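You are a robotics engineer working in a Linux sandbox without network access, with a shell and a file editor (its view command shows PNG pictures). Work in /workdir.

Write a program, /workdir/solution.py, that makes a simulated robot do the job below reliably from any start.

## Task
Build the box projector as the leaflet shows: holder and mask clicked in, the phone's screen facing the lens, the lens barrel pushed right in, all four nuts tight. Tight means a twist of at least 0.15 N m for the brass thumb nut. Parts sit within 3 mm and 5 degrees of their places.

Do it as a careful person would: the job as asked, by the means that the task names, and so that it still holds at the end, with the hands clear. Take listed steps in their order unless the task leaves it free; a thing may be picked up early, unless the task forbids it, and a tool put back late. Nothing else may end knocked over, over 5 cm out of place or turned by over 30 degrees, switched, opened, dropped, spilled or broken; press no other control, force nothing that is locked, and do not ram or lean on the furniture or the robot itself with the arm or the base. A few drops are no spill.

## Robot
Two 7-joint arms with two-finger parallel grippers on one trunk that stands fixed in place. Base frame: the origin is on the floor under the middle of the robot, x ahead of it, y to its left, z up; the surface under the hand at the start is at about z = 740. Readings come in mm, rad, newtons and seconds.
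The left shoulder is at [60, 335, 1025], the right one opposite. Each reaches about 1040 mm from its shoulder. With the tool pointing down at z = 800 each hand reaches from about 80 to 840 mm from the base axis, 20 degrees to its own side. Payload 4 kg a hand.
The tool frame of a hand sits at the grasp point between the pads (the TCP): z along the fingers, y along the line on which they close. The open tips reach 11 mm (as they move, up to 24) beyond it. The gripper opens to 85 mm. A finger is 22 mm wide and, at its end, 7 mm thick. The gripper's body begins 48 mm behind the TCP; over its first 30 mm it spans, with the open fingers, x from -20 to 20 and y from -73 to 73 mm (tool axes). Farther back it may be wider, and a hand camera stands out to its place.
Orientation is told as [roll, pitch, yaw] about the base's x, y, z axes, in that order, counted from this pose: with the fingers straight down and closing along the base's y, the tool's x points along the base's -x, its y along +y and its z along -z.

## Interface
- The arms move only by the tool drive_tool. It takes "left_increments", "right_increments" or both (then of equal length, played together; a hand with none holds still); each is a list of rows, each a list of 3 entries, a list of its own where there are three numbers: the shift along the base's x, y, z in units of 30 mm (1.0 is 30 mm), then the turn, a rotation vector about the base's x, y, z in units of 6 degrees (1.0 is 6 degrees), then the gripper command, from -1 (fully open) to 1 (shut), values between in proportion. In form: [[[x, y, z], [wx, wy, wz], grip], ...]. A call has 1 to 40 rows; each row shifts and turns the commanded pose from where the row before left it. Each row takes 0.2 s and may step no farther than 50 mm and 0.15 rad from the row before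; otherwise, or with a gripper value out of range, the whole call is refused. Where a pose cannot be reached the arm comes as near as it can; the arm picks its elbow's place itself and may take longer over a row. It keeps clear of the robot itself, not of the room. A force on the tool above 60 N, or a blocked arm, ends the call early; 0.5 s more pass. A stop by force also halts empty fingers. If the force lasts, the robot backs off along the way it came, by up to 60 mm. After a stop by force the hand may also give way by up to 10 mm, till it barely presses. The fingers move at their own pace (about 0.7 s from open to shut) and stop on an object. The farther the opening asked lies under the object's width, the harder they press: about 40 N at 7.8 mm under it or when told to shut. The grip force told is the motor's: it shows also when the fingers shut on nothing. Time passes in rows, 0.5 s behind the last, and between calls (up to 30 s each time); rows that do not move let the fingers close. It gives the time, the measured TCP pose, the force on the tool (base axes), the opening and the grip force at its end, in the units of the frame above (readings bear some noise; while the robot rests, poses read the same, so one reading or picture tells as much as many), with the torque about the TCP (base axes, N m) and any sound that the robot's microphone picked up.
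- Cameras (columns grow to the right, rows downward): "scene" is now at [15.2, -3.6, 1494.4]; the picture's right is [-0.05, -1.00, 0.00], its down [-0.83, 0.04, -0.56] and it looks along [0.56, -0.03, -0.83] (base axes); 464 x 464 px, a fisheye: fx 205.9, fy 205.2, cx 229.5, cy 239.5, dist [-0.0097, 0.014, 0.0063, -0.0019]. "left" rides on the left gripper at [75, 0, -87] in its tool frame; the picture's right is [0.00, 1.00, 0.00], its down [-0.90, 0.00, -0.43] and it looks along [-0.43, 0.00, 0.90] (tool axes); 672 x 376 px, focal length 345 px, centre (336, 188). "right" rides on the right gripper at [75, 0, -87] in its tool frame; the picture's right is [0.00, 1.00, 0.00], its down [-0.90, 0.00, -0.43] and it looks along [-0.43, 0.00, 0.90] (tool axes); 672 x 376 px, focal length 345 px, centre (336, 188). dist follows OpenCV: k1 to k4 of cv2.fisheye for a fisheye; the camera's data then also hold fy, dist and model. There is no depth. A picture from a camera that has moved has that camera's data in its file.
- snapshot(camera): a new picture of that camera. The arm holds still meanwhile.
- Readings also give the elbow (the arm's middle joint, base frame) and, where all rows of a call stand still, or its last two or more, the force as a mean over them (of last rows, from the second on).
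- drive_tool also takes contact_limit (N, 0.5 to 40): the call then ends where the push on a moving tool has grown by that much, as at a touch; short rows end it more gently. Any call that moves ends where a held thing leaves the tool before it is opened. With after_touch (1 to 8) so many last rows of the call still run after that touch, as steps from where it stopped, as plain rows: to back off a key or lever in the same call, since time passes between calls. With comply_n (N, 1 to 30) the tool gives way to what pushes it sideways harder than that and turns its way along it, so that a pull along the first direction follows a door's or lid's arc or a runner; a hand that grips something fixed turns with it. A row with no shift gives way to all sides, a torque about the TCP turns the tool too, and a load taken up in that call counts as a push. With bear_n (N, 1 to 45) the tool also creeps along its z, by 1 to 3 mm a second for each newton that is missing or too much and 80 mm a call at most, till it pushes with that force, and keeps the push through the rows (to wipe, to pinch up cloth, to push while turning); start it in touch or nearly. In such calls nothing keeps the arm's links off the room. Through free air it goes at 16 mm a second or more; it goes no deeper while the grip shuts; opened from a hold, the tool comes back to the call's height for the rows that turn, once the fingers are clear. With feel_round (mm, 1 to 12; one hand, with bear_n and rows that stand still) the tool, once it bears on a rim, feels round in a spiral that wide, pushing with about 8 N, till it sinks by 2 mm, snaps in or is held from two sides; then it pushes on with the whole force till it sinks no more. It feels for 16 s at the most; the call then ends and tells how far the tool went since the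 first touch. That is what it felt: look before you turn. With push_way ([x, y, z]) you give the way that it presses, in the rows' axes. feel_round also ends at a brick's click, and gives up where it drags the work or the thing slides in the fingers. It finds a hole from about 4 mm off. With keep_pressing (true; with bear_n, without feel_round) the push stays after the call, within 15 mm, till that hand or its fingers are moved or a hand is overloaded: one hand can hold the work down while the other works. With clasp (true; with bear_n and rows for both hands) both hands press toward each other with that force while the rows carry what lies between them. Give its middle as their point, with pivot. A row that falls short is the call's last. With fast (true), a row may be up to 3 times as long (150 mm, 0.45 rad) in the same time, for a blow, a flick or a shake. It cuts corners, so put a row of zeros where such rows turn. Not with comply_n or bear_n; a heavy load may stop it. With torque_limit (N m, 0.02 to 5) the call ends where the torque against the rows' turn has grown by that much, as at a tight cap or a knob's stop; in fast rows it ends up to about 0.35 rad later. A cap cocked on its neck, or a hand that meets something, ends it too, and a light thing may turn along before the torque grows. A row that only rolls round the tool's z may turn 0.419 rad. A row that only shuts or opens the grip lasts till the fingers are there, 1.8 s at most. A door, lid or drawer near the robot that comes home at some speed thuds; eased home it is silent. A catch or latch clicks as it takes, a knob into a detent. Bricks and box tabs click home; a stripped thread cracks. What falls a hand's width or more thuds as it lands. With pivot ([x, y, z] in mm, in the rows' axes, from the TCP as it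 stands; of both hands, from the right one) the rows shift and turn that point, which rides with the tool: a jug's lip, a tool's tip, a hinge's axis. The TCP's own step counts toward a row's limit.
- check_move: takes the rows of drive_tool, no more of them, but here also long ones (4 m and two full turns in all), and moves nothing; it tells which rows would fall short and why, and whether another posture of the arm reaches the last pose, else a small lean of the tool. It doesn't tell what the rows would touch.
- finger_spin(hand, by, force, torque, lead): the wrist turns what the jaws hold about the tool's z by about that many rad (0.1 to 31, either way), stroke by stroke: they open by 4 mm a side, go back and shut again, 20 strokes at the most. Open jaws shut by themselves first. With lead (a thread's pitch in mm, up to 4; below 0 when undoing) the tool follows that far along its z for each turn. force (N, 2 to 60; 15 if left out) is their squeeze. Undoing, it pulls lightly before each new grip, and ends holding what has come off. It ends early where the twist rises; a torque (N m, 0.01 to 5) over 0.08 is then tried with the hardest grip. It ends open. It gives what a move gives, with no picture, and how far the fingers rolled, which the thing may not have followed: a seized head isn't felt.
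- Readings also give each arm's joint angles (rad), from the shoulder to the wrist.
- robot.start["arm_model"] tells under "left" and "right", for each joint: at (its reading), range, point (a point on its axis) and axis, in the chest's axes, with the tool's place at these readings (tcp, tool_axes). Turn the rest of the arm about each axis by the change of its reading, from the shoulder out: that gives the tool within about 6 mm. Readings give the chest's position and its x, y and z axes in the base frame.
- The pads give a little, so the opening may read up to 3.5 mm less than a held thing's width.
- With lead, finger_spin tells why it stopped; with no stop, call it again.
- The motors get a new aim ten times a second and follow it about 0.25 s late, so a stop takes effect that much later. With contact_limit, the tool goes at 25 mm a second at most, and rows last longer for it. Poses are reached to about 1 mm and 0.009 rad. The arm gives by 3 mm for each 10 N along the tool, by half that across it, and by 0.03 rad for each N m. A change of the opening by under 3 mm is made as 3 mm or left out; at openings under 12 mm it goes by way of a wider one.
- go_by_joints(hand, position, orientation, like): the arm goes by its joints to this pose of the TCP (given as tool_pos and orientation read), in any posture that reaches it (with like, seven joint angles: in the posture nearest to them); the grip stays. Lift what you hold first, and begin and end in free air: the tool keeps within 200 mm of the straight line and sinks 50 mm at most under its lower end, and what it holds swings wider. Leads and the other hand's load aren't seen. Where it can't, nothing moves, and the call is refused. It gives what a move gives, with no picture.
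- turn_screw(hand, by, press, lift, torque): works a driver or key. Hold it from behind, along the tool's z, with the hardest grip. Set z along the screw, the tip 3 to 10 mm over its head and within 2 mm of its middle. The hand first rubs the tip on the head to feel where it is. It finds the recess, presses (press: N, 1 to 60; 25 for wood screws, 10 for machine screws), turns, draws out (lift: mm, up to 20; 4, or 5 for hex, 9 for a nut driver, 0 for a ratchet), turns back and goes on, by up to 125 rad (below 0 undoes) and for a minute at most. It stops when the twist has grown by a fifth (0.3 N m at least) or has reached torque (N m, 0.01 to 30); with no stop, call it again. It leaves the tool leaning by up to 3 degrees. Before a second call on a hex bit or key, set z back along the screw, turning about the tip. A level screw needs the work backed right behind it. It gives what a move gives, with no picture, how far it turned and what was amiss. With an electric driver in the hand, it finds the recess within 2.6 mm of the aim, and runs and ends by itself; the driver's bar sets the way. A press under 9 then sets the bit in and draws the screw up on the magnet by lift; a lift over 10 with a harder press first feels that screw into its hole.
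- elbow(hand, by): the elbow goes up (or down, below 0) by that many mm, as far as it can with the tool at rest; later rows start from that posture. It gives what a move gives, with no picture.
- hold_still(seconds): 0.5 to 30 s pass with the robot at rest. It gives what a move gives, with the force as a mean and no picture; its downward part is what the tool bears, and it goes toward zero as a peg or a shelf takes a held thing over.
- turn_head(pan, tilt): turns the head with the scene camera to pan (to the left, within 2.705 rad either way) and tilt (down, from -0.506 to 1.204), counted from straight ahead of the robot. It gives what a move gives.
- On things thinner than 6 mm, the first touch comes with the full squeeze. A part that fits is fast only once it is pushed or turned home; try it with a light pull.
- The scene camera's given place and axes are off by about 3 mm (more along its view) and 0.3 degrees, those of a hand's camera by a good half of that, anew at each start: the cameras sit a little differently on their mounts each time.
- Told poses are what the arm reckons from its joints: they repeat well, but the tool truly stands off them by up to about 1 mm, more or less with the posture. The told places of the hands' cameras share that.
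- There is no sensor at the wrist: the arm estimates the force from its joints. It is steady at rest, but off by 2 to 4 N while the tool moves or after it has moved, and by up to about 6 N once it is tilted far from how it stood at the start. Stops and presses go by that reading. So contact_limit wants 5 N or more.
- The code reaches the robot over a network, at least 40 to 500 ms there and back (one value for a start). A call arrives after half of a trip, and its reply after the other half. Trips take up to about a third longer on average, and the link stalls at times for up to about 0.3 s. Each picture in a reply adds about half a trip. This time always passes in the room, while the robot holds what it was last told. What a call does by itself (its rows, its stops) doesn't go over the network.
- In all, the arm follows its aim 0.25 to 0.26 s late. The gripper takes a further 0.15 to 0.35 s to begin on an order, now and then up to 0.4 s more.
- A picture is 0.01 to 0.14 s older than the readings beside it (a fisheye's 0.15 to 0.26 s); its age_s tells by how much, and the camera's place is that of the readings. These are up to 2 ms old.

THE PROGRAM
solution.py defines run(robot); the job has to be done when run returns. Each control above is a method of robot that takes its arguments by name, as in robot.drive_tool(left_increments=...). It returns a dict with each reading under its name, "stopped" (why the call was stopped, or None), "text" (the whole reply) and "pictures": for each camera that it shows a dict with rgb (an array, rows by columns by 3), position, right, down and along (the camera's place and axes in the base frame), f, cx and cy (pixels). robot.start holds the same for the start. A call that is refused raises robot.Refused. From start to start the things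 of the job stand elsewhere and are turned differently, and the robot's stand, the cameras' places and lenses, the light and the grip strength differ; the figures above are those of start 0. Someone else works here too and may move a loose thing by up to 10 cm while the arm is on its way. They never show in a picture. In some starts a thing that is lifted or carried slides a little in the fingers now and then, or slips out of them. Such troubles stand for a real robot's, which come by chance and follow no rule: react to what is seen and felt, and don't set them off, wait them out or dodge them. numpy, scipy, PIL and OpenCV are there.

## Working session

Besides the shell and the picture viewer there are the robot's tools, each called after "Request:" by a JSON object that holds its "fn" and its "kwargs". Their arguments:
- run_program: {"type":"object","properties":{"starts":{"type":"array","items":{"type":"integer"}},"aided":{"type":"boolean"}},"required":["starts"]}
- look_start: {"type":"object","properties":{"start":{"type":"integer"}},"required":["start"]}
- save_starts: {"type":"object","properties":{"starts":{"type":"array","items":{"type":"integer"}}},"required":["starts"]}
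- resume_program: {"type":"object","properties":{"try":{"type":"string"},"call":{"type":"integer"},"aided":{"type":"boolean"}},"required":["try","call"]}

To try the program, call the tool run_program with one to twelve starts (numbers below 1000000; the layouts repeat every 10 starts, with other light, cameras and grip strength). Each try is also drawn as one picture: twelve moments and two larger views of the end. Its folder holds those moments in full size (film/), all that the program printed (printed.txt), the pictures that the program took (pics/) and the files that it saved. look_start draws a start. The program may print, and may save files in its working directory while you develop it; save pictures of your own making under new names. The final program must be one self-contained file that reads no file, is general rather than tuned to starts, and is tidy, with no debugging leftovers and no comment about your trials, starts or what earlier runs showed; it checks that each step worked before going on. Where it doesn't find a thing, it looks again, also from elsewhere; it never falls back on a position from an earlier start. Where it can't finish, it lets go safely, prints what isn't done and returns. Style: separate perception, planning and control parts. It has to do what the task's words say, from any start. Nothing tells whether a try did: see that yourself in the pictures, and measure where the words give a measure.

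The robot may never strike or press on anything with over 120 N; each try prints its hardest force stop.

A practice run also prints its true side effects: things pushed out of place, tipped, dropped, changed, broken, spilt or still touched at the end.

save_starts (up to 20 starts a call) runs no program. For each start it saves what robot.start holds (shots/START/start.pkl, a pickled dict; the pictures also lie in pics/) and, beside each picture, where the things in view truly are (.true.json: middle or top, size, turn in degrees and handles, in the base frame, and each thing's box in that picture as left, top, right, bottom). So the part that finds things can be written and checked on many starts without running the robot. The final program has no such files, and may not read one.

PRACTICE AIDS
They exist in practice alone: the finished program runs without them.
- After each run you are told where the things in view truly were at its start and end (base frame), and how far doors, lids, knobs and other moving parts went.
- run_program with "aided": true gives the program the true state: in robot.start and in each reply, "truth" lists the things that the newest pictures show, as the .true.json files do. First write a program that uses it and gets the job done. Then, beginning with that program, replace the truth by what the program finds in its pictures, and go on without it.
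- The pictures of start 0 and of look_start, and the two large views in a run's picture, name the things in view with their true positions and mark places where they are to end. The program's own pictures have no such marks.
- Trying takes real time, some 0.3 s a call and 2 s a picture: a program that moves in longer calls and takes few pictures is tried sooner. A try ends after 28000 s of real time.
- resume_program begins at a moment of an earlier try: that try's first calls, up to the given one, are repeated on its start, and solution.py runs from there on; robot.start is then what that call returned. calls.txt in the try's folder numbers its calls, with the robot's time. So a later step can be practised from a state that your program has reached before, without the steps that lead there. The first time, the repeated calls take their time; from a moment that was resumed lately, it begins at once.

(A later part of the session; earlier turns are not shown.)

```bash
cd /workdir/dev; cat lg; ./lg 018 120 | grep -v '] \. ' | cut -c1-220 | grep -v anchor | head -230
```

```text
#!/bin/bash
# lg run start [from] [to]: short log
f=$(ls -d /workdir/runs/$1*_start$2)/log.txt
awk -v a=${3:-0} -v b=${4:-999999} '{n=substr($1,2)+0; if(n>=a&&n<=b)print}' $f | sed 's/\[ */[/g; s/  */ /g; s/ \]/]/g'
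[18 54 30 3] calibrated left [-0.68 -0.73 0.64 0.01 0.03 -0.16] [0.46 1.14 -0.71 0.01 -0. 0.15]
[35 109 56 3] calibrated right [0.65 -0.19 -3.5 -0.03 0.12 0.22] [1.24 -0.25 -0.61 -0.03 -0.02 0.01]
[66 180 95 6] rack phone [np.float64(0.68), np.float64(0.21)] 1336 [0.03 0.24 -0.05 1.2 0. -0.03]
[66 180 96 7] rack mask [np.float64(0.67), np.float64(0.67)] 756 [-0.02 0.25 -0.03 0.44 -0. 0.1]
[66 180 97 7] rack blue panel [np.float64(0.91), np.float64(0.91)] 461 [-0.18 0.24 -0.06 0.37 -0.02 -0.03]
[66 180 98 8] rack blue panel [np.float64(0.65), np.float64(0.65)] 387 [-0.06 0.17 -0.05 0.96 -0. -0.06]
[66 180 100 9] rack lens panel [np.float64(0.6), np.float64(0.6)] 782 [-0.07 -0.19 -0.15 -0.1 -0. 0.22]
[66 180 102 10] rack plain red panel [np.float64(0.65), np.float64(0.65)] 320 [-0.13 -0.04 -0.03 -0.6 0.01 -0.35]
[66 180 104 11] rack lens barrel [np.float64(0.64), np.float64(0.27)] 1823 [-0.18 0.11 -0.24 -0.06 -0. -0.3]
[66 180 121 20] climbed [([-322.0, 102.0, -0.0], np.float64(9.59)), ([2.0, -2.0, 13.0], np.float64(1.42)), ([331.0, 14.0, 22.0], np.float64(1.29)), ([326.0, 14.0, 20.0], np.float64(1.16)), ([40.0, -3.0, 18.0], np.float64
[66 180 127 22] fits [([-322.0, 102.0, 0.0], np.float64(0.82)), ([-322.0, 102.0, 0.0], np.float64(0.82)), ([-308.0, 93.0, -1.0], np.float64(0.39)), ([-329.0, 107.0, -0.0], np.float64(0.06))]
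[66 180 127 22] detected lid [-321.68 101.98 0.1] [-0. 0. 1.] q 0.82 2047
[66 180 140 28] climbed [([-76.0, 150.0, 3.0], np.float64(16.57)), ([-76.0, 150.0, 5.0], np.float64(16.5)), ([-100.0, 150.0, 4.0], np.float64(7.57)), ([-59.0, 152.0, 11.0], np.float64(7.43)), ([601.0, -146.0, 2.0], np.fl
[66 180 158 38] fits [([-75.0, 150.0, 4.0], np.float64(0.8)), ([-75.0, 150.0, 4.0], np.float64(0.8)), ([-75.0, 150.0, 4.0], np.float64(0.8)), ([-75.0, 152.0, 4.0], np.float64(0.46)), ([-75.0, 162.0, 2.0], np.float64(0.43
[66 180 158 38] detected holder [-74.98 150.15 3.93] [0. 0. 1.] q 0.80 2357
[66 180 171 44] climbed [([364.0, 14.0, 26.0], np.float64(2.47)), ([-75.0, 196.0, 29.0], np.float64(0.88)), ([348.0, 130.0, 56.0], np.float64(0.87)), ([-96.0, 130.0, 31.0], np.float64(0.74)), ([-298.0, 92.0, 62.0], np.fl
[66 180 174 46] fits [([365.0, 15.0, 26.0], np.float64(0.61)), ([365.0, 15.0, 26.0], np.float64(0.61)), ([365.0, 15.0, 26.0], np.float64(0.6)), ([364.0, 15.0, 26.0], np.float64(0.59))]
[66 180 207 65] climbed [([366.0, 15.0, 26.0], np.float64(2.54)), ([-90.0, 162.0, 18.0], np.float64(1.17)), ([-322.0, 169.0, 63.0], np.float64(0.89)), ([-297.0, 94.0, 64.0], np.float64(0.68)), ([-301.0, 93.0, 57.0], np.f
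[66 180 208 66] fits [([365.0, 15.0, 26.0], np.float64(0.61)), ([365.0, 15.0, 26.0], np.float64(0.61)), ([365.0, 15.0, 26.0], np.float64(0.61)), ([365.0, 15.0, 26.0], np.float64(0.61)), ([365.0, 15.0, 26.0], np.float64(0
[66 180 221 78] detected lens panel [364.82 14.81 25.86] [0. 0. 1.] q 0.61 782
[66 180 228 85] climbed [([-211.0, -80.0, -5.0], np.float64(19.53)), ([-267.0, -34.0, -5.0], np.float64(16.61)), ([-149.0, 85.0, -5.0], np.float64(15.4)), ([-210.0, -80.0, -0.0], np.float64(15.16)), ([-178.0, 128.0, -5.0
[66 180 239 96] fits [([-268.0, -34.0, -5.0], np.float64(0.84)), ([-268.0, -34.0, -5.0], np.float64(0.84)), ([-211.0, -80.0, -5.0], np.float64(0.84)), ([-211.0, -80.0, -5.0], np.float64(0.83)), ([-211.0, -80.0, -5.0], np
[66 180 239 96] detected nut [-267.79 -33.92 -5.2] [-0. -0. 1.] q 0.84 777
[66 180 239 96] detected nut [-210.88 -79.85 -5.13] [-0. -0. 1.] q 0.84 1001
[66 180 239 96] detected nut [-148.94 85.04 -5.38] [0. 0. 1.] q 0.80 675
[66 180 239 96] detected nut [-177.95 128.1 -5.42] [0. -0. 1.] q 0.80 570
[66 180 244 102] climbed [([-84.0, -219.0, 18.0], np.float64(5.02)), ([-450.0, -21.0, 28.0], np.float64(4.54)), ([-450.0, -21.0, 26.0], np.float64(4.47)), ([-398.0, -165.0, -9.0], np.float64(4.32)), ([-356.0, -150.0, 19.
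[66 180 246 104] fits [([-355.0, -150.0, 19.0], np.float64(0.88)), ([-355.0, -150.0, 19.0], np.float64(0.88)), ([-399.0, -165.0, -11.0], np.float64(0.88)), ([-399.0, -165.0, -11.0], np.float64(0.88)), ([-449.0, -21.0, 28
[66 180 246 104] detected post [-355.25 -149.54 18.74] [-0. 0. 1.] q 0.88 578
[66 180 246 104] detected post [-399.04 -165.45 -11.24] [-1. -0.01 0.] q 0.88 464
[66 180 246 104] detected post [-448.92 -20.8 27.5] [-0. 0. -1.] q 0.83 691
[66 180 246 104] detected post [-84.55 -218.57 18.37] [-0. 0.01 1.] q 0.72 796
[66 180 247 104] CARRY holder left [-74.98 150.15 3.93] -> [-62. 0. 7.3] cost 1.6 26 
[71 223 263 104] approach holder [0.19 -0.2 0.3 -0.02 0.17 -0.03] q 0.98 222 
[74 228 267 105] approach holder [0.19 -0.18 0.23 -0.07 0.16 -0.03] q 0.92 442 
[79 243 277 105] watch [136.75 44.95 190.61] 15.000000000000005
[84 254 287 105] sight holder slid [-0.06 -0.68 -0.97 -0.01 0.09 0.25] off [0. -1.35 121.27 0.29 0.22 0.1] q 0.68 446 
[88 262 296 106] sight holder slid [-0.01 -0.06 0.06 -0.01 -0.06 0.22] off [0.38 0.78 13.69 0.18 -0.4 0.05] q 0.75 421 
[90 270 304 106] slide to -17.4 at [0.13 0.35 -0.51 -0.11 0.11 0.17] F [-2.1, -1.5, 1.9]
[95 275 310 107] HOME holder [0.12 0.01 -0.27 -0.21 0.11 0.03] q 0.88 429 
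[95 275 311 108] CARRY phone left [105.03 155.24 16.95] -> [-62. 0. 35.5] cost 5.0 8 
[102 299 321 108] approach phone [0.07 -0.81 0.02 -1.49 0. 0.02] q 0.78 187 
[105 304 323 108] approach phone [0.12 -0.88 0.04 -1.75 -0. -0.02] q 0.81 340 
[110 319 336 109] watch [142.67 -0. 190.61] -7.016709298534876e-15
[115 330 348 111] sight phone slid [0.14 0.21 -0.22 0.58 -0.15 0.07] off [0.47 -0.83 106.93 0.71 -0.19 0.13] q 0.61 318 
[119 340 358 113] sight phone slid [-0.1 -0.33 0.1 -0.78 0.44 0.13] off [0.09 0.23 21.92 -0.56 0.41 0.2] q 0.66 316 
[121 346 361 113] slide to 12 at [-0.08 -0.74 11.95 -0.16 0.41 -0.27] F [-0.7, -0.2, -1.3]
[122 349 365 113] slide to -9.0 at [-0.09 -0.14 0.15 -0.16 0.41 -0.27] F [-0.4, -0.4, 0.3]
[125 351 371 114] sight phone slid [-0. 0.14 -0.3 0.15 0.46 0.17] off [-0.06 0.2 0.21 -0.03 0.43 -0.22] q 0.68 246 
[130 358 377 115] HOME phone [-0.53 0.31 0.25 0. 1.43 -0.34] q 0.85 438 
[130 358 378 116] CARRY mask right [364.98 -67.75 28.97] -> [12. 0. 32.] cost 0.6 5 
[138 384 389 116] approach mask [0.03 0.26 -0.01 -0.5 -0. -0.16] q 0.57 302 
[141 389 391 116] approach mask [0.03 0.25 -0.01 -0.46 -0.01 -0.12] q 0.59 585 
[146 404 402 116] watch [-167.67 0. 190.61] 180.0
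[151 415 412 118] sight mask slid [-0.12 0.68 -0.33 -0.07 -0.23 0.04] off [0.51 0.79 121.59 0.11 -0.33 0.19] q 0.65 494 
[155 424 419 119] sight mask slid [-0.35 -0.73 0.78 0.53 0.18 -0.02] off [0.07 -0.21 15.41 0.54 0.52 -0.39] q 0.71 428 
[157 429 421 119] slide to 3 at [-0.41 0.04 3.41 -0.26 -0.11 0.14] F [1.8, -1.1, 1.7]
[158 432 426 119] slide to -17.4 at [-1.06 0.13 1.21 0.08 -0.05 0.14] F [0.0, -2.7, 0.9]
[163 438 431 119] HOME mask [-0.2 -0.49 -0.07 -0.19 0.02 0.01] q 0.72 490 
[163 438 432 120] CARRY post right [-84.55 -218.57 18.37] -> [98. 70. 37.] cost 0.8 20 
[169 454 439 120] approach post [1.42 -0.14 -0.05 0.14 -0.69 2.12] q 0.86 158 
[172 459 442 120] approach post [1.59 -0.14 -0.12 0.11 -1.02 1.91] q 0.85 314 
[177 471 449 121] watch [93.95 -132.75 190.61] -75.00000000000004
[182 480 456 121] sight post slid [0.15 0.37 0.31 0.13 -0.64 0.63] off [0.83 0.12 117.36 -0.09 -0.53 0.84] q 0.91 271 
[186 485 461 122] sight post slid [0.15 0.28 0.44 -0.08 -0.67 0.78] off [-0.14 -0.22 95.23 -0.09 -0.11 0.09] q 0.79 267 
[188 489 464 122] slide to 85 at [-0.27 -0.58 85.03 -0.09 -0.11 0.09] F [-1.2, 0.4, 1.1]
[191 491 467 122] sight post slid [0.14 -0.41 -0.73 0.25 -0.57 0.72] off [-0.31 -1.04 84.45 0.19 0.03 -0.01] q 0.77 266 
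[192 497 471 122] slide to 7 at [0.32 -0.26 7.05 0.07 0.03 -0.01] F [-1.2, 0.7, 3.4]
[193 500 475 122] slide to -9.0 at [-0.69 -0.24 2.25 0.07 0.03 -0.01] F [-1.8, 1.2, 2.5]
[194 506 486 122] felt round [0.73 -1.87 2.26 1.28 0.3 -0.81]
[197 508 491 123] sight post slid [-0.1 -0.8 0.06 -1.5 -0.09 0.6] off [0.08 -1.77 2.73 -0.28 0.73 -0.71] q 0.79 195 
[198 512 496 123] slide to -10.8 at [-0.49 -0.96 2.73 -0.4 0.27 -0.14] F [-0.8, -0.2, 2.2]
[199 524 516 123] felt round [-0.96 0.15 -0.06 -0.52 -1.05 0.23]
[202 525 522 123] sight post slid [-0.24 -0.65 0.74 -1.81 0.17 0.48] off [-0.29 -1.42 0.19 -2.32 -0.75 0.06] q 0.79 189 
[207 532 528 124] HOME post [0.26 -1.12 -0.32 -0.5 0.09 0.19] q 0.87 309 
[207 532 528 124] CARRY post left [-448.92 -20.8 27.5] -> [-98. 70. 37.] cost 0.6 20 
[214 549 536 124] approach post [0.42 -1.08 0.4 -0.03 0.16 0.42] q 0.77 163 
[217 554 539 124] approach post [0.38 -0.97 0.43 -0.05 0.15 0.49] q 0.74 325 
[222 567 550 125] watch [-4.05 -132.75 190.61] -75.00000000000004
[227 576 558 125] sight post slid [0.64 -0.19 0.84 -0.41 0.43 0.19] off [1.23 -1.13 117.76 -0.46 0.37 0.18] q 0.73 223 
[231 581 563 125] sight post slid [-0.03 -0.16 -0.08 -0.37 -0.04 0.1] off [0.16 0.52 94.37 0.08 -0.2 0.05] q 0.74 218 
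[233 585 566 125] slide to 85 at [-0.19 0.1 85.66 0.08 0.15 -0.3] F [0.2, 1.3, 0.2]
[236 587 569 126] sight post slid [-0.29 -0.17 -0.54 -0.35 -0.16 0.23] off [-0.55 0.28 85.23 0.11 -0.02 -0.12] q 0.72 220 
[237 593 573 126] slide to 7 at [-0.85 0.1 7.93 0.11 -0.02 -0.12] F [-1.2, -0.1, 1.4]
[238 596 579 126] slide to -9.0 at [-0.85 0.3 2.13 0.11 -0.02 -0.12] F [-0.6, 0.6, 1.3]
[239 613 612 126] felt round [0.72 -1.46 -0.87 -0.81 -0.13 -0.41]
[242 615 619 127] sight post slid [0.59 -0.02 0.53 -0.06 -0.32 0.04] off [0.61 0.47 -0.35 -0.39 -0.41 -0.61] q 0.78 133 
[247 622 627 127] HOME post [0.55 0.15 -0.3 -0.02 -0.16 -0.21] q 0.71 265 
[247 622 627 127] CARRY post left [-355.25 -149.54 18.74] -> [98. -70. 37.] cost 0.7 20 
[253 637 634 127] approach post [-0.33 -0.42 0.73 0.03 0.06 1.19] q 0.92 161 
[256 642 637 128] approach post [-0.17 -0.35 1.06 -0.06 0.1 1.05] q 0.90 322 
[261 654 646 128] watch [4.05 -202.75 190.61] -105.0
[268 668 658 128] sight post slid [-0.55 -0.15 -0.63 -0.35 0.4 -0.32] off [-1.12 0.31 116.93 -0.37 0.63 -0.44] q 0.72 223 
[272 672 663 129] sight post slid [-0.12 -0.17 -0.48 -0.34 -0.38 -0.12] off [-0.74 -0.33 94.17 0.17 -0.19 0.23] q 0.67 223 
[274 677 666 129] slide to 85 at [-0.03 -0.52 85.07 0.06 -0.08 0.23] F [-2.2, -0.2, 0.3]
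[277 679 672 129] sight post slid [-0.07 -0.11 -0.03 -0.24 0.09 -0.31] off [-0.18 -0.02 85.26 0.29 0.01 0.03] q 0.70 225 
[278 684 679 129] slide to 7 at [0.22 -0.29 6.15 -0.23 -0.11 0.03] F [-2.0, 0.8, 2.4]
[279 687 683 129] slide to -9.0 at [0.22 0.11 1.55 -0.23 -0.11 0.03] F [-2.3, 1.2, 2.5]
[280 704 719 130] felt round [-0.14 -0.38 1.35 -0.33 -0.57 1.]
[283 706 725 130] sight post slid [0.09 0.08 0.64 0.03 0.5 -0.3] off [-0.06 0.38 2.29 -0.03 -0.1 0.95] q 0.83 164 
[284 710 729 130] slide to -10.8 at [0.34 0.55 2.29 -0.09 -0.1 -0.54] F [-1.5, 1.3, 2.1]
[285 728 764 130] felt round [-0.72 0.47 1.69 -0.21 -1.13 -0.55]
[288 729 771 131] sight post slid [-0.2 0.15 0.53 0.25 0.31 -0.21] off [-0.63 0.65 2.18 -0.22 -0.74 -0.57] q 0.85 166 
[293 737 778 131] HOME post [-0.99 0.36 0.39 0.12 -0.99 -0.3] q 0.79 294 
[293 737 778 132] CARRY post left [-399.04 -165.45 -11.24] -> [0. -159.14 19.] cost 26.9 20 
[301 758 789 132] approach post [-0.92 3.25 0.92 0.15 -0.23 -0.16] q 0.93 160 
[304 763 791 132] approach post [-0.78 3.29 0.83 0.17 -0.35 -0.12] q 0.91 318 
[314 791 809 132] CARRY post left [-0.15 -159.45 19.] -> [-98. -70. 37.] cost 0.6 20 
[321 803 815 133] approach post [-7.41 0.68 -0.03 0.09 0.3 0.54] q 0.88 157 
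[324 808 817 133] approach post [-7.41 0.63 -0.1 0.06 0.37 0.53] q 0.86 313 
[329 819 824 133] watch [-4.05 -202.75 190.61] -75.00000000000004
[334 828 832 134] sight post slid [0.62 -0.18 0.3 -0.4 -0.2 0.15] off [0.86 -0.52 117.05 -0.36 0.05 0.39] q 0.73 224 
[338 833 837 134] sight post slid [0.22 -0.16 0.29 -0.38 0.16 0.06] off [0.47 -0.51 95.63 0.18 -0.19 -0.28] q 0.74 220 
[340 838 840 134] slide to 85 at [-0.29 0.46 84.82 -0.45 0.33 -0.28] F [-1.3, -0.7, -0.1]
[343 839 845 135] sight post slid [-0.08 -0.15 -0.12 -0.36 -0.03 0.08] off [-0.15 0.9 85.38 -0.43 0.28 -0.33] q 0.77 220 
[344 845 851 135] slide to 7 at [-0.26 0.57 5.98 -0.43 0.28 -0.33] F [-0.7, 1.1, 1.5]
[345 848 854 135] slide to -9.0 at [0.14 0.57 0.68 -0.43 0.28 -0.33] F [-0.8, 0.0, 2.3]
[346 858 877 135] felt round [1.21 -0.49 0.68 0.89 0.46 0.41]
[349 859 884 135] sight post slid [-0.2 -0.2 -0.83 -0.4 -0.64 0.37] off [0.82 -0.12 -0.02 0.85 -0.18 0.58] q 0.78 168 
[354 866 890 136] HOME post [0.77 0.26 0.03 -0.23 -0.18 0.56] q 0.68 304 
[354 866 893 139] CARRY blue panel right [334.82 132.24 25.94] -> [0. 70. 38.] cost 2.4 4 
[361 884 901 139] approach blue panel [-0.13 0.01 0.01 -0.74 0. -0.25] q 0.47 177 
[364 889 904 139] approach blue panel [-0.26 -0.15 0.04 -1. 0.01 -0.22] q 0.44 295 
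[369 900 912 139] watch [44.95 -132.75 190.61] -75.00000000000004
[374 910 920 140] sight blue panel slid [-0.27 0.38 -0.09 0.97 0.14 -0.07] off [-0.37 -1.07 113.78 0.83 -0.1 0.11] q 0.91 342 
[378 915 925 141] sight blue panel slid [-0.02 0.41 -0.15 0.95 0.03 -0.05] off [0.19 -0.51 82.27 0.37 -0.04 0.16] q 0.89 340 
[380 919 928 141] slide to 72 at [0.48 0.2 72.27 -0.13 -0.04 -0.34] F [0.7, 0.1, 0.8]
[383 921 934 141] sight blue panel slid [0.02 0.43 -0.01 0.95 -0.08 -0.] off [0.29 0.3 72.5 -0.13 -0.08 -0.27] q 0.92 327 
[384 927 942 141] slide to 7 at [0.93 0.57 7.6 -0.13 -0.08 -0.27] F [-0.7, 2.0, 3.1]
[385 930 948 141] slide to -9.0 at [0.04 0.96 -0.63 -0.13 0.03 -0.27] F [-1.0, 1.7, 3.8]
[388 932 956 143] sight blue panel slid [-0.01 -0.34 -0.51 -0.19 -0.32 -0.08] off [0.13 0.05 -0.36 -1.27 -0.26 -0.35] q 0.62 132 
[393 940 965 144] HOME blue panel [-0. -0.41 -0.1 -0.05 -0.29 -0.33] q 0.75 228 
[393 940 965 144] CARRY blue panel right [334.94 176.17 25.95] -> [0. -70. 38.] cost 2.2 4 
[399 954 972 144] approach blue panel [0.08 -1.01 -0.1 -1.54 0.04 -0.15] q 0.45 192 
[402 959 974 144] approach blue panel [0.08 -1.26 -0.13 -1.91 0.06 -0.19] q 0.47 353 
[407 972 985 145] watch [44.95 -202.75 190.61] -75.00000000000004
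[414 984 994 146] sight blue panel slid [-0.29 -0.07 0.04 0.52 0.13 -0.2] off [-1.1 0.11 113.03 0.3 -0.2 -0.08] q 0.84 308 
[418 989 998 146] sight blue panel slid [0.19 -0.22 0.31 0.02 0.17 -0.01] off [0.48 -0.14 83.23 -0.21 -0.04 0.07] q 0.85 321 
[420 994 1001 146] slide to 72 at [-0.24 0.06 71.73 -0.21 -0.04 0.07] F [-1.0, 0.2, 1.7]
[423 996 1007 147] sight blue panel slid [-0.22 -0.12 0.4 -0.14 -0.08 0.19] off [-0.14 -0.13 72.17 -0.27 -0.12 0.3] q 0.74 314 
[424 1001 1015 147] slide to 7 at [-0.04 -0.29 5.88 -0.15 0.17 -0.1] F [-0.2, -2.9, 1.9]
[425 1004 1021 147] slide to -9.0 at [-0.15 0.21 0.08 -0.15 0.17 -0.1] F [-1.3, -2.4, 3.3]
[428 1006 1028 147] sight blue panel slid [-0. 0.03 -1. 0.24 -0.01 0.02] off [-1.31 0.39 -0.09 0.23 0.15 -0.23] q 0.71 120 
[433 1014 1035 148] HOME blue panel [0. 0.32 -0.11 0.09 -0.04 -0.36] q 0.82 228 
[433 1014 1036 149] CARRY lens panel right [364.82 14.81 25.86] -> [98. 0. 38.] cost 0.8 14 
[441 1032 1044 149] approach lens panel [-0.13 -0.64 -0.02 -0.37 -0.02 -0.56] q 0.53 226 
[444 1038 1047 149] approach lens panel [-0.3 -0.79 -0.04 -0.44 -0.03 -0.55] q 0.52 449 
[449 1052 1059 150] watch [-124.67 0. 190.61] 180.0
[454 1063 1069 151] sight lens panel slid [0.29 0.67 -0.93 -0.1 -0.95 0.13] off [0.38 0.55 113.58 0.01 -0.98 0.08] q 0.88 441 
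[458 1068 1075 151] sight lens panel slid [0.27 0.01 0.11 -0.12 -0.9 0.15] off [0.51 0.36 82.25 -0.23 0. 0.13] q 0.88 439 
[460 1073 1078 151] slide to 72 at [-0.39 0.14 71.36 0.29 0.12 0.13] F [0.6, -0.1, 0.6]
[463 1075 1084 152] sight lens panel slid [-0.26 0.12 0.43 0.05 -0.17 0.09] off [-0.57 0.11 72.3 0.34 0.74 0.04] q 0.81 393 
[464 1080 1092 152] slide to 7 at [-0.46 -0.09 6.2 0.34 0.28 0.04] F [1.6, -1.1, 2.4]
[465 1083 1098 152] slide to -9.0 at [-0.73 0.73 -0.01 0.23 0.23 0.04] F [-0.3, 0.4, 3.5]
[468 1085 1105 152] sight lens panel slid [-0.08 -0.92 -0.01 -0.38 -0.5 -0.06] off [-0.01 -1. 0.36 -0.16 -0.1 -0.04] q 0.71 201 
[473 1092 1112 153] HOME lens panel [0.22 -0.65 0.15 -0.23 0.12 0.03] q 0.70 261 
[473 1092 1113 154] CARRY plain red panel right [364.87 85.96 25.97] -> [-98. 0. 38.] cost 1.6 4 
[479 1112 1122 154] approach plain red panel [-0.14 -2.03 0.02 -1.72 -0. 0.08] q 0.45 141 
[482 1118 1125 155] approach plain red panel [-0.22 -2.71 0.06 -2.64 0. 0.26] q 0.40 282 
[482 1118 1125 155] TROUBLE the plain red panel is no longer in its place
[500 1160 1146 156] rack plain red panel [np.float64(0.51), np.float64(0.51)] 754 [-0.12 -1.37 -0.14 0.53 0. -0.23]
[500 1160 1151 161] climbed [([364.0, 85.0, 26.0], np.float64(3.47)), ([358.0, 86.0, 24.0], np.float64(2.56)), ([328.0, 84.0, 27.0], np.float64(1.42)), ([138.0, 203.0, 27.0], np.float64(0.97)), ([169.0, 197.0, 44.0], np.
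[500 1160 1154 163] fits [([365.0, 85.0, 26.0], np.float64(0.53)), ([365.0, 85.0, 26.0], np.float64(0.52)), ([365.0, 85.0, 26.0], np.float64(0.52)), ([365.0, 85.0, 26.0], np.float64(0.52)), ([365.0, 85.0, 26.0], np.float
[500 1160 1163 173] climbed [([364.0, 85.0, 25.0], np.float64(3.51)), ([356.0, 85.0, 25.0], np.float64(2.64)), ([391.0, 86.0, 22.0], np.float64(1.84)), ([326.0, 86.0, 35.0], np.float64(0.82)), ([149.0, 192.0, 59.0], np.f
[500 1160 1165 175] fits [([365.0, 85.0, 26.0], np.float64(0.53)), ([365.0, 85.0, 26.0], np.float64(0.53)), ([365.0, 85.0, 26.0], np.float64(0.53)), ([365.0, 85.0, 26.0], np.float64(0.52)), ([365.0, 85.0, 26.0], np.float
[500 1160 1173 182] detected plain red panel [364.63 84.71 25.86] [-0.01 -0. 1.] q 0.53 754
[500 1160 1173 182] CARRY plain red panel right [364.63 84.71 25.86] -> [-98. 0. 38.] cost 2.1 4 
[505 1206 1191 182] approach plain red panel [0.19 1.72 -0. 0.84 0.01 0.14] q 0.41 145 
[508 1212 1193 182] approach plain red panel [0.31 2.36 -0.02 1.72 0.01 0.08] q 0.40 282 
[508 1212 1193 182] TROUBLE the plain red panel is no longer in its place
[526 1251 1213 183] rack plain red panel [np.float64(0.54), np.float64(0.54)] 754 [-0.12 -1.09 -0.14 1.03 -0.01 -0.22]
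[526 1251 1216 186] climbed [([367.0, 81.0, 33.0], np.float64(1.11)), ([136.0, 11.0, 42.0], np.float64(0.98)), ([142.0, 195.0, 51.0], np.float64(0.87)), ([142.0, -10.0, 25.0], np.float64(0.83)), ([126.0, 140.0, 40.0], np
[526 1251 1218 189] fits [([365.0, 85.0, 26.0], np.float64(0.66)), ([144.0, 195.0, 54.0], np.float64(0.48)), ([146.0, 196.0, 51.0], np.float64(0.45)), ([386.0, 82.0, 26.0], np.float64(0.37)), ([137.0, 14.0, 45.0], np.flo
[526 1251 1222 193] climbed [([364.0, 81.0, 32.0], np.float64(1.14)), ([149.0, 198.0, 42.0], np.float64(0.93)), ([170.0, 186.0, 28.0], np.float64(0.93)), ([203.0, 185.0, 31.0], np.float64(0.86)), ([220.0, 185.0, 30.0], n
[526 1251 1225 196] fits [([365.0, 85.0, 26.0], np.float64(0.66)), ([143.0, 196.0, 53.0], np.float64(0.49)), ([144.0, 195.0, 54.0], np.float64(0.48)), ([146.0, 196.0, 51.0], np.float64(0.45)), ([167.0, 197.0, 51.0], np.f
[526 1251 1229 200] climbed [([367.0, 86.0, 32.0], np.float64(1.03)), ([140.0, 201.0, 31.0], np.float64(0.93)), ([166.0, 196.0, 47.0], np.float64(0.86)), ([189.0, 178.0, 58.0], np.float64(0.85)), ([133.0, 21.0, 40.0], np
[526 1251 1231 202] fits [([365.0, 85.0, 26.0], np.float64(0.66)), ([143.0, 196.0, 53.0], np.float64(0.49)), ([143.0, 196.0, 53.0], np.float64(0.49)), ([144.0, 195.0, 54.0], np.float64(0.48)), ([144.0, 200.0, 41.0], np.f
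[526 1251 1233 204] detected plain red panel [128.88 194.88 54.56] [-0.33 -0.67 0.67] q 0.51 301
[526 1251 1233 204] CARRY plain red panel right [128.88 194.88 54.56] -> [-98. 0. 38.] cost 4.4 4 
[531 1282 1246 205] approach plain red panel [-2.64 0.6 0.05 -0.38 0.05 -0.01] q 0.55 221 
[534 1287 1249 205] approach plain red panel [-2.63 0.65 0.03 -0.41 0.05 0.08] q 0.39 387 
[534 1287 1249 205] TROUBLE the plain red panel is no longer in its place
[552 1332 1270 206] rack plain red panel [np.float64(0.65), np.float64(0.65)] 509 [-0.12 -1.35 -0.2 0.46 -0.01 -0.14]
[552 1332 1270 206] CARRY plain red panel right [364.88 84.65 25.8] -> [-98. 0. 38.] cost 3.2 4 
[557 1342 1275 207] approach plain red panel [-0.14 0.37 -0.06 -0.8 -0.01 -0.09] q 0.52 156 
[560 1347 1277 207] approach plain red panel [-0.15 0.26 -0.09 -0.98 0.02 -0.14] q 0.54 311 
[565 1359 1287 207] watch [-222.67 0. 190.61] 180.0
[570 1369 1295 208] sight plain red panel slid [0.39 -0.1 -0.96 -0.28 0.04 -0.04] off [0.88 0.8 112.86 -0.36 -0.06 -0.21] q 0.94 275 
[574 1374 1300 208] sight plain red panel slid [0.51 0.01 -0.23 -0.08 -0.12 -0.18] off [0. -0.14 82.05 0.07 -0.24 0.18] q 0.79 275 
[576 1379 1303 208] slide to 72 at [0.11 -0.19 71.54 0.01 0.31 -0.24] F [-0.6, 0.4, 2.0]
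[579 1381 1309 208] sight plain red panel slid [0.52 -0.09 0.11 0.17 -0.2 -0.15] off [0.16 -0.25 71.84 0.18 0.21 -0.27] q 0.84 253 
[580 1386 1318 208] slide to 7 at [0.51 -0.74 6.91 -0.16 0.16 -0.28] F [-0.1, -1.6, 2.2]
[581 1389 1324 208] slide to -9.0 at [0.03 -0.85 -0.48 -0.16 0.1 -0.18] F [-0.2, -1.1, 3.9]
[584 1390 1330 209] sight plain red panel slid [0.26 -1.47 0.22 0.24 -0.17 0.13] off [-0.58 -2.33 0.03 -0.02 0.11 0.15] q 0.83 81 
[589 1397 1337 209] HOME plain red panel [-0.14 -0. -0.08 -0.15 -0.39 -0.06] q 0.90 156 
[589 1397 1338 211] CARRY lens barrel right [224.82 -48.89 20.76] -> [95. 0. 38.] cost 5.2 57 
[595 1420 1349 211] approach lens barrel [0.07 -1.43 -0.29 -0.13 0. -0.09] q 0.82 143 
[598 1425 1352 211] approach lens barrel [0.08 -1.53 -0.6 -0.35 0. -0.03] q 0.84 282 
[603 1439 1362 211] watch [92.45 -167.75 190.61] -75.00000000000004
[609 1454 1373 212] sight lens barrel slid [0.15 -0.14 -0.01 -0. 0.01 -0.18] off [47.77 0.39 0.32 -0.01 0.24 -0.32] q 0.74 262 
[613 1458 1377 212] sight lens barrel slid [-0.12 -0.11 0.28 -0. 0.07 -0.17] off [39.07 0.31 0.05 0. 0.36 0.22] q 0.78 254 
[615 1462 1379 212] slide to 29 at [29.21 -0.77 -0.85 0. -0.27 0.22] F [1.9, 0.7, 1.8]
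[618 1464 1382 213] sight lens barrel slid [-0.01 -0.15 0.12 0. -0.29 -0.23] off [29.26 -0.64 -0.26 0.01 -0.56 0.1] q 0.83 167 
[619 1467 1384 213] slide to 7 at [7.06 -0.37 -0.32 0. -0.1 0.1] F [1.0, 0.7, 1.2]
[620 1471 1389 213] slide to -7.2 at [-1.18 0.01 -0.85 -0.16 -0.39 -0.08] F [2.1, -0.4, 1.3]
[623 1472 1395 213] sight lens barrel slid [0.06 -0.17 -0.48 -0. 1.17 -0.21] off [-0.78 -0.43 -0.41 -0.17 0.77 -0.07] q 0.89 143 
[628 1479 1403 214] HOME lens barrel [-0.69 -0.59 -0.6 0. 0.04 0.1] q 0.76 255 
[628 1479 1403 214] CARRY lid left [-321.68 101.98 0.1] -> [0. 0. 89.] cost 0.7 18 
[636 1498 1411 214] approach lid [1.19 1.79 -0.28 0.37 0.06 -0.3] q 0.81 172 
[639 1503 1414 214] approach lid [1.12 1.83 -0.28 0.26 0.05 -0.32] q 0.80 332 
[644 1514 1424 214] watch [-44.95 -167.75 190.61] -105.0
[650 1525 1435 218] sight lid slid [-1.12 -0.64 -0.42 -0.09 -0.33 0.06] off [-0.64 -0.58 35.9 0.05 -0.32 -0.16] q 0.60 399 
[654 1532 1440 218] sight lid slid [-0.08 -0.68 -0.04 0.01 -0.1 -0.01] off [-0.34 -0.3 14.66 0.11 -0.42 0.34] q 0.67 436 
[656 1537 1443 218] slide to 5 at [0.03 -0.04 4.67 0.05 0.09 -0.12] F [-1.7, -1.7, 1.2]
[657 1540 1449 218] slide to -9.0 at [0.21 0.62 -0.73 -0.01 0.15 -0.12] F [0.2, -0.2, 1.0]
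[660 1542 1457 218] sight lid slid [-0.01 -0.64 0.04 0.44 -0.3 -0.05] off [0.4 -0.04 -0.39 0.41 -0.15 -0.15] q 0.69 371 
[665 1548 1464 219] HOME lid [0.35 -0.2 -0.32 0.48 -0.11 -0.06] q 0.74 448 
[665 1548 1466 221] CARRY nut left [-177.95 128.1 -5.42] -> [98. 70. 88.] cost 4.9 24.5 
[672 1569 1475 221] approach nut [0.68 1.72 0.11 -0.52 -0.02 0.11] q 0.84 81 
[675 1574 1478 222] approach nut [0.8 1.63 -0.11 -0.99 0.01 0.13] q 0.81 162 
[680 1585 1489 222] watch [93.95 -132.75 190.61] -75.00000000000004
[685 1594 1497 222] sight nut slid [-0.08 -0.37 -0.8 -0.18 0.22 0.] off [-0.48 -1.9 32.09 -0.12 0.29 -0.05] q 0.69 127 
[689 1599 1501 223] sight nut slid [0.08 0.18 0.25 0.17 -0.02 0.] off [0.22 0.38 11.58 0. -0.36 -0.06] q 0.78 123 
[691 1604 1508 223] slide to -1.5999999999999996 at [0.48 -0.33 4.88 0.03 0.17 -0.06] F [-0.7, 0.6, 2.4]
[694 1605 1515 223] sight nut slid [-0.01 0. 0.02 -0.67 0.28 0.] off [0.09 -0.26 4.63 -0.66 0.42 0.02] q 0.81 121 
[698 1672 1633 223] spun False [-0.25 0.13 2.09 0. 0.27 0.02] q 0.76 tool [97.42 70.03 114.94] 
[703 1748 1776 224] spun False [-0.07 -0.14 -0.38 0.07 -0.05 0.] q 0.80 tool [97.42 69.42 111.14] 
[708 1779 1828 224] spun True [-0.22 0.08 -0.7 0.13 -0.23 0.] q 0.71 tool [97.32 70.52 111.14] 
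[713 1855 1943 224] spun True [-0.03 0.01 -0.6 0.11 0.21 0.] q 0.76 tool [98.3 69.54 110.63] 
[717 1860 1946 225] HOME nut [-0.02 0.01 -0.64 -0.16 -0.15 0.] q 0.75 164 
```

View /workdir/runs/018_start120/film.png

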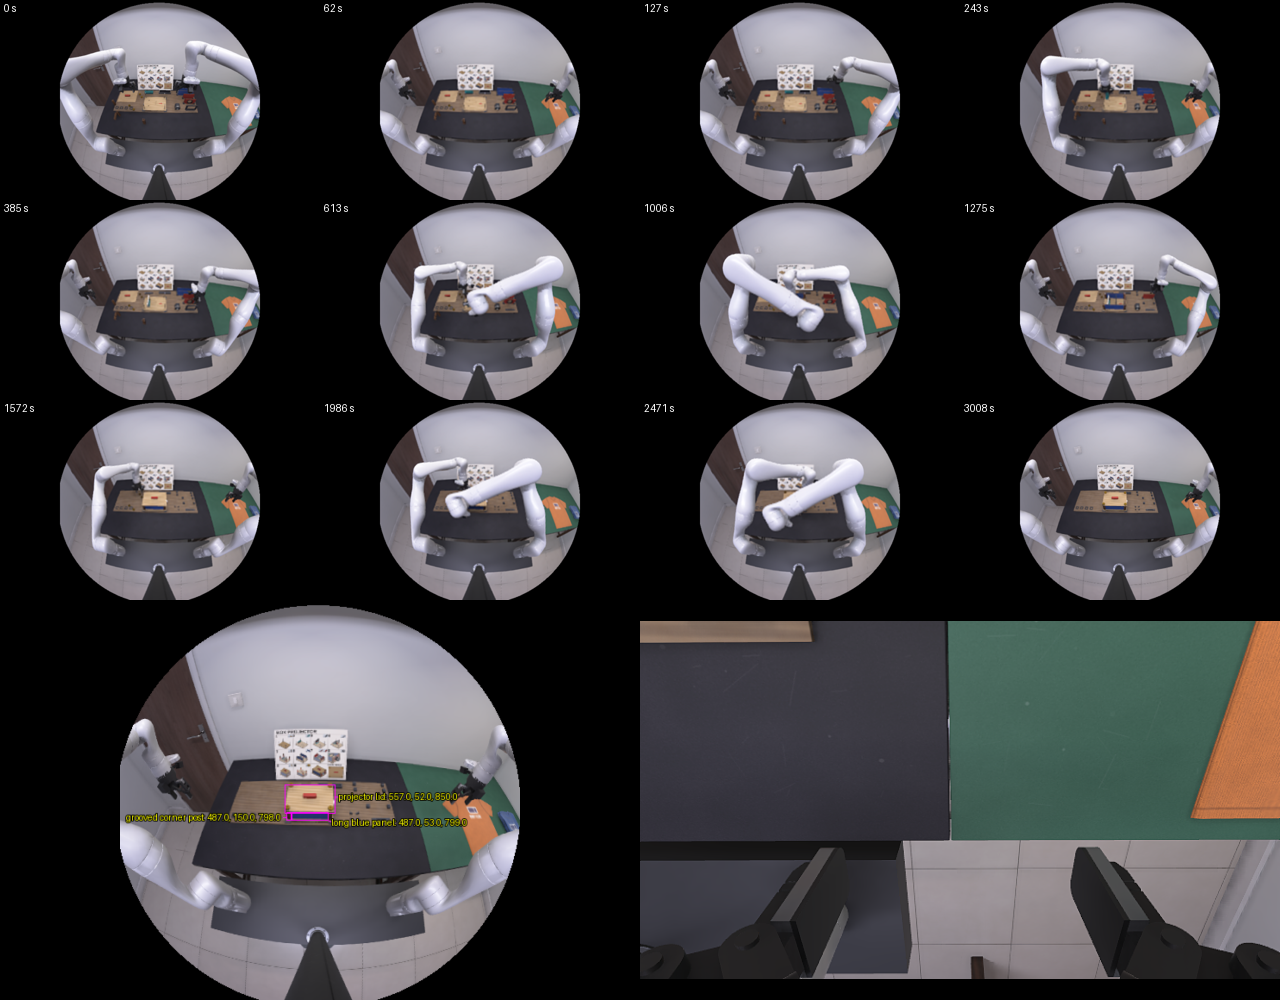

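```bash
cd /workdir/dev; ./lg 018 120 717 | grep -v '] \. ' | cut -c1-200 | grep -v 'climbed\|fits\|watch' | grep -v 'anchor right' | head -150
```

```text
[717 1860 1946 224] anchor left [-0.07 -0.1 0.01 0. -0. -0.01] q 1.00 62
[717 1860 1946 225] HOME nut [-0.02 0.01 -0.64 -0.16 -0.15 0.] q 0.75 164 
[717 1860 1947 226] CARRY nut left [-210.88 -79.85 -5.13] -> [-98. 70. 88.] cost 3.1 24.5 
[723 1881 1957 226] approach nut [-1. -0.14 -0.63 -0.14 0.35 0.01] q 0.98 80 
[726 1886 1959 226] approach nut [-1.03 0. -0.62 -0.11 0.6 -0.17] q 0.94 160 
[736 1910 1978 226] anchor left [-0.28 0.24 -0.7 -0. 0. 0.01] q 1.00 63
[736 1910 1978 226] sight nut slid [-0.04 -0.16 -0.18 -0.14 0.21 -0.] off [0.34 -0.29 33.48 -0.08 0.04 -0.01] q 0.74 135 
[740 1914 1982 226] anchor left [-0.06 0.15 -0.01 -0. 0. -0.] q 1.00 57
[740 1914 1983 227] sight nut slid [0.12 0.38 0.43 0.88 -0.1 0.] off [0.39 0.89 11.61 0.76 -0.22 -0.01] q 0.83 130 
[742 1919 1988 227] slide to -1.5999999999999996 at [-0. -0.45 4.91 0.22 0.22 -0.13] F [-0.5, -1.5, 0.9]
[745 1921 1994 227] anchor left [-0.31 -0.22 0.02 0. -0. -0.03] q 1.00 55
[745 1921 1994 227] sight nut slid [-0.04 -0.36 -0.41 -1.13 0.28 0.] off [0.21 -0.64 4.48 -0.94 0.37 -0.1] q 0.78 130 
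[749 1987 2093 227] anchor left [0.31 0.28 0.03 -0. 0. 0.06] q 1.00 28
[749 1987 2093 227] spun False [0.41 0.91 1.64 0. -0.11 -0.1] q 0.80 tool [-98.06 70.31 114.98] 
[754 2064 2213 227] anchor left [-0.35 0.09 0. -0. 0. 0.02] q 1.00 27
[754 2064 2213 228] spun False [0.5 0.92 -0.83 0.59 0.05 -0.] q 0.80 tool [-97.89 70.14 110.38] 
[759 2095 2253 228] anchor left [0. 0. 0. 0. 0. 0.] q 0.00 0
[759 2095 2254 228] spun True [-0.63 0.86 -1.55 -0.01 0.12 -0.] q 0.70 tool [-98.09 70.05 111.38] 
[764 2126 2294 228] anchor left [-0. -0.26 0. 0. -0. -0.01] q 1.00 24
[764 2126 2294 228] spun True [-0.2 0.22 -0.36 0.41 -0.36 0.] q 0.76 tool [-97.81 70.19 111.58] 
[768 2131 2297 228] anchor left [-0. 0.05 -0. -0. 0. 0.01] q 1.00 25
[768 2131 2297 228] HOME nut [-0.37 0.06 -1.03 -0.28 -0.05 0.] q 0.84 162 
[768 2131 2297 229] CARRY nut left [-148.94 85.04 -5.38] -> [98. -70. 88.] cost 6.9 24.5 
[774 2147 2304 229] approach nut [0.13 -0.07 -0.56 -0.18 -0.04 0.07] q 0.98 55 
[777 2152 2308 229] approach nut [-0.02 -0.02 -0.93 -0.31 -0.06 0.1] q 0.90 60 
[779 2156 2310 229] TROUBLE the nut is not in the fingers
[798 2199 2332 232] detected nut [-216.28 30.97 -4.91] [-0. -0. 1.] q 0.91 355
[798 2199 2333 232] CARRY nut left [-216.28 30.97 -4.91] -> [98. -70. 88.] cost 3.0 24.5 
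[803 2219 2341 232] approach nut [0.03 0.16 -0.12 -0.18 -0.43 0.05] q 0.81 80 
[806 2224 2344 232] approach nut [0.1 0.09 0.14 -0.35 -0.61 -0.08] q 0.71 160 
[818 2251 2364 233] anchor left [0.04 -0.02 0.12 -0. -0. -0.12] q 1.00 40
[818 2251 2364 233] sight nut slid [-0.93 0.04 -0.88 0.05 1.08 -0.] off [-0.57 0.34 31.75 0.03 1.44 0.06] q 0.76 100 
[822 2256 2368 233] anchor left [-0.05 0. -0.07 -0. 0. -0.08] q 1.00 40
[822 2256 2369 233] sight nut slid [0.68 -0.06 0.66 0.04 -1.51 0.] off [1.1 -0.3 12.16 -0.03 -1.79 0.03] q 0.78 91 
[826 2260 2372 233] anchor left [0.04 0.2 0.36 0. -0. 0.01] q 1.00 40
[826 2260 2372 233] sight nut slid [0.24 0.06 0.06 0.07 -0.56 0.] off [-0.41 -0.18 11.15 0.05 -0.51 0.01] q 0.73 91 
[828 2264 2377 233] slide to -1.5999999999999996 at [0.29 -0.09 4.85 0.05 -0.05 0.01] F [-1.3, -1.4, 1.0]
[831 2266 2383 233] anchor left [0.24 -0.53 -0.08 0. 0. 0.09] q 0.98 44
[831 2266 2383 234] sight nut slid [-0.09 -0.04 0.27 0.08 0.08 -0.] off [-0.16 0.19 5.2 0.07 0.03 -0.09] q 0.78 90 
[835 2331 2464 234] anchor left [-0.05 -0.62 0.46 -0. -0. 0.04] q 1.00 36
[835 2331 2464 234] spun False [0.01 0.32 2.38 0.41 0.41 -0.09] q 0.69 tool [98.39 -69.73 115.] 
[840 2408 2567 234] anchor left [-0.09 0.26 0. -0. 0. -0.19] q 1.00 30
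[840 2408 2567 234] spun False [0.32 0.6 -0.43 0.26 0.31 0.] q 0.73 tool [98.6 -69.48 112.1] 
[845 2472 2653 234] anchor left [0.49 -0.25 -0.65 -0. 0.01 -0.04] q 0.98 44
[845 2472 2653 234] spun False [-0.24 0.4 -0.41 0.16 0.13 0.] q 0.71 tool [98.15 -69.67 110.06] 
[850 2553 2778 234] anchor left [3.39 -0.19 0.36 -0. 0. 0.23] q 0.91 72
[850 2553 2778 235] spun True [-0.43 0.46 -0.74 -0.19 0.3 0.] q 0.57 tool [94.08 -69.07 104.79] 
[855 2621 2881 235] anchor left [-0.33 -0.19 0.17 -0. 0.01 0.03] q 1.00 75
[855 2621 2881 235] spun False [-0.16 0.87 -1.03 0.4 -0.24 0.] q 0.74 tool [98.17 -69.52 111.63] 
[860 2637 2903 235] anchor left [0.15 0.08 0.04 0. 0.01 -0.05] q 1.00 75
[860 2637 2903 235] spun True [-0.11 0.92 -0.96 0.17 -0.07 0.] q 0.75 tool [97.96 -69.21 110.7] 
[864 2642 2906 236] anchor left [-0.28 0.01 -0.04 0. 0. 0.01] q 0.96 77
[864 2642 2906 236] HOME nut [-0.05 0.68 -0.87 0.17 -0. 0.] q 0.78 164 
[864 2642 2909 239] CARRY nut right [-267.79 -33.92 -5.2] -> [0. -157.3 -14.] cost 18.2 24.5 
[871 2664 2920 239] approach nut [-0.63 1.13 1.18 -0.22 -0.14 -0.19] q 0.69 78 
[874 2668 2923 239] approach nut [-0.99 1.2 1.23 -0.27 0.15 -0.52] q 0.71 164 
[883 2694 2948 242] CARRY nut left [-0.14 -155.86 -14.] -> [-98. -70. 88.] cost 3.2 24.5 
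[891 2715 2960 242] approach nut [0.19 -2.97 -0.32 0.51 0.06 0.04] q 0.91 81 
[894 2720 2963 242] approach nut [0.13 -2.84 -0.56 0.85 0.11 0.12] q 0.87 162 
[905 2745 2986 243] anchor left [0. 0. 0. 0. 0. 0.] q 0.00 0
[905 2745 2986 243] sight nut slid [0.54 0.09 0.62 0.21 -0.71 -0.] off [-0.32 -0.57 33.43 0.2 -0.64 -0.1] q 0.72 90 
[909 2749 2991 243] anchor left [0. 0. 0. 0. 0. 0.] q 0.00 0
[909 2749 2991 243] sight nut slid [-0.3 -0.05 -0.51 0.05 0.04 0.] off [0.15 0.15 10.62 0.16 -0.1 -0.1] q 0.71 89 
[911 2754 2996 243] slide to -1.5999999999999996 at [-0.23 0.61 4.72 0.12 -0.17 0.3] F [-1.0, 1.1, 0.2]
[914 2756 3002 243] anchor left [0. 0. 0. 0. 0. 0.] q 0.00 0
[914 2756 3003 244] sight nut slid [0.19 -0. 0.15 0.06 -0.27 -0.] off [-0.04 0.59 4.87 0.11 -0.45 0.3] q 0.77 88 
[918 2822 3092 244] anchor left [-0.28 0.17 -0.26 -0.01 -0. 0.04] q 0.96 70
[918 2822 3092 244] spun False [0.43 0.49 2.74 0.28 0.43 0.3] q 0.82 tool [-97.54 -69.8 114.94] 
[923 2899 3206 244] anchor left [-0.03 -0.54 0.13 -0.01 0. 0.02] q 0.95 80
[923 2899 3207 245] spun False [0.5 0.41 -0.09 0.25 0.67 0.] q 0.86 tool [-97.66 -69.86 111.08] 
[928 2939 3264 245] anchor left [0. 0. 0. 0. 0. 0.] q 0.00 0
[928 2939 3265 245] spun True [0.42 0.46 -0.08 0.06 -0.16 -0.] q 0.70 tool [-97.26 -69.46 110.58] 
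[933 2987 3347 245] anchor left [0. 0. 0. 0. 0. 0.] q 0.00 0
[933 2987 3347 246] spun True [0.31 0.38 0.08 -0.06 0.08 0.] q 0.71 tool [-98.96 -69.85 111.68] 
[937 2992 3351 246] anchor left [0. 0. 0. 0. 0. 0.] q 0.00 0
[937 2992 3352 246] HOME nut [0.14 0.08 -0.35 -0.2 0.04 0.] q 0.89 164 
[941 3007 3363 246] END real 3362.8467841148376
```

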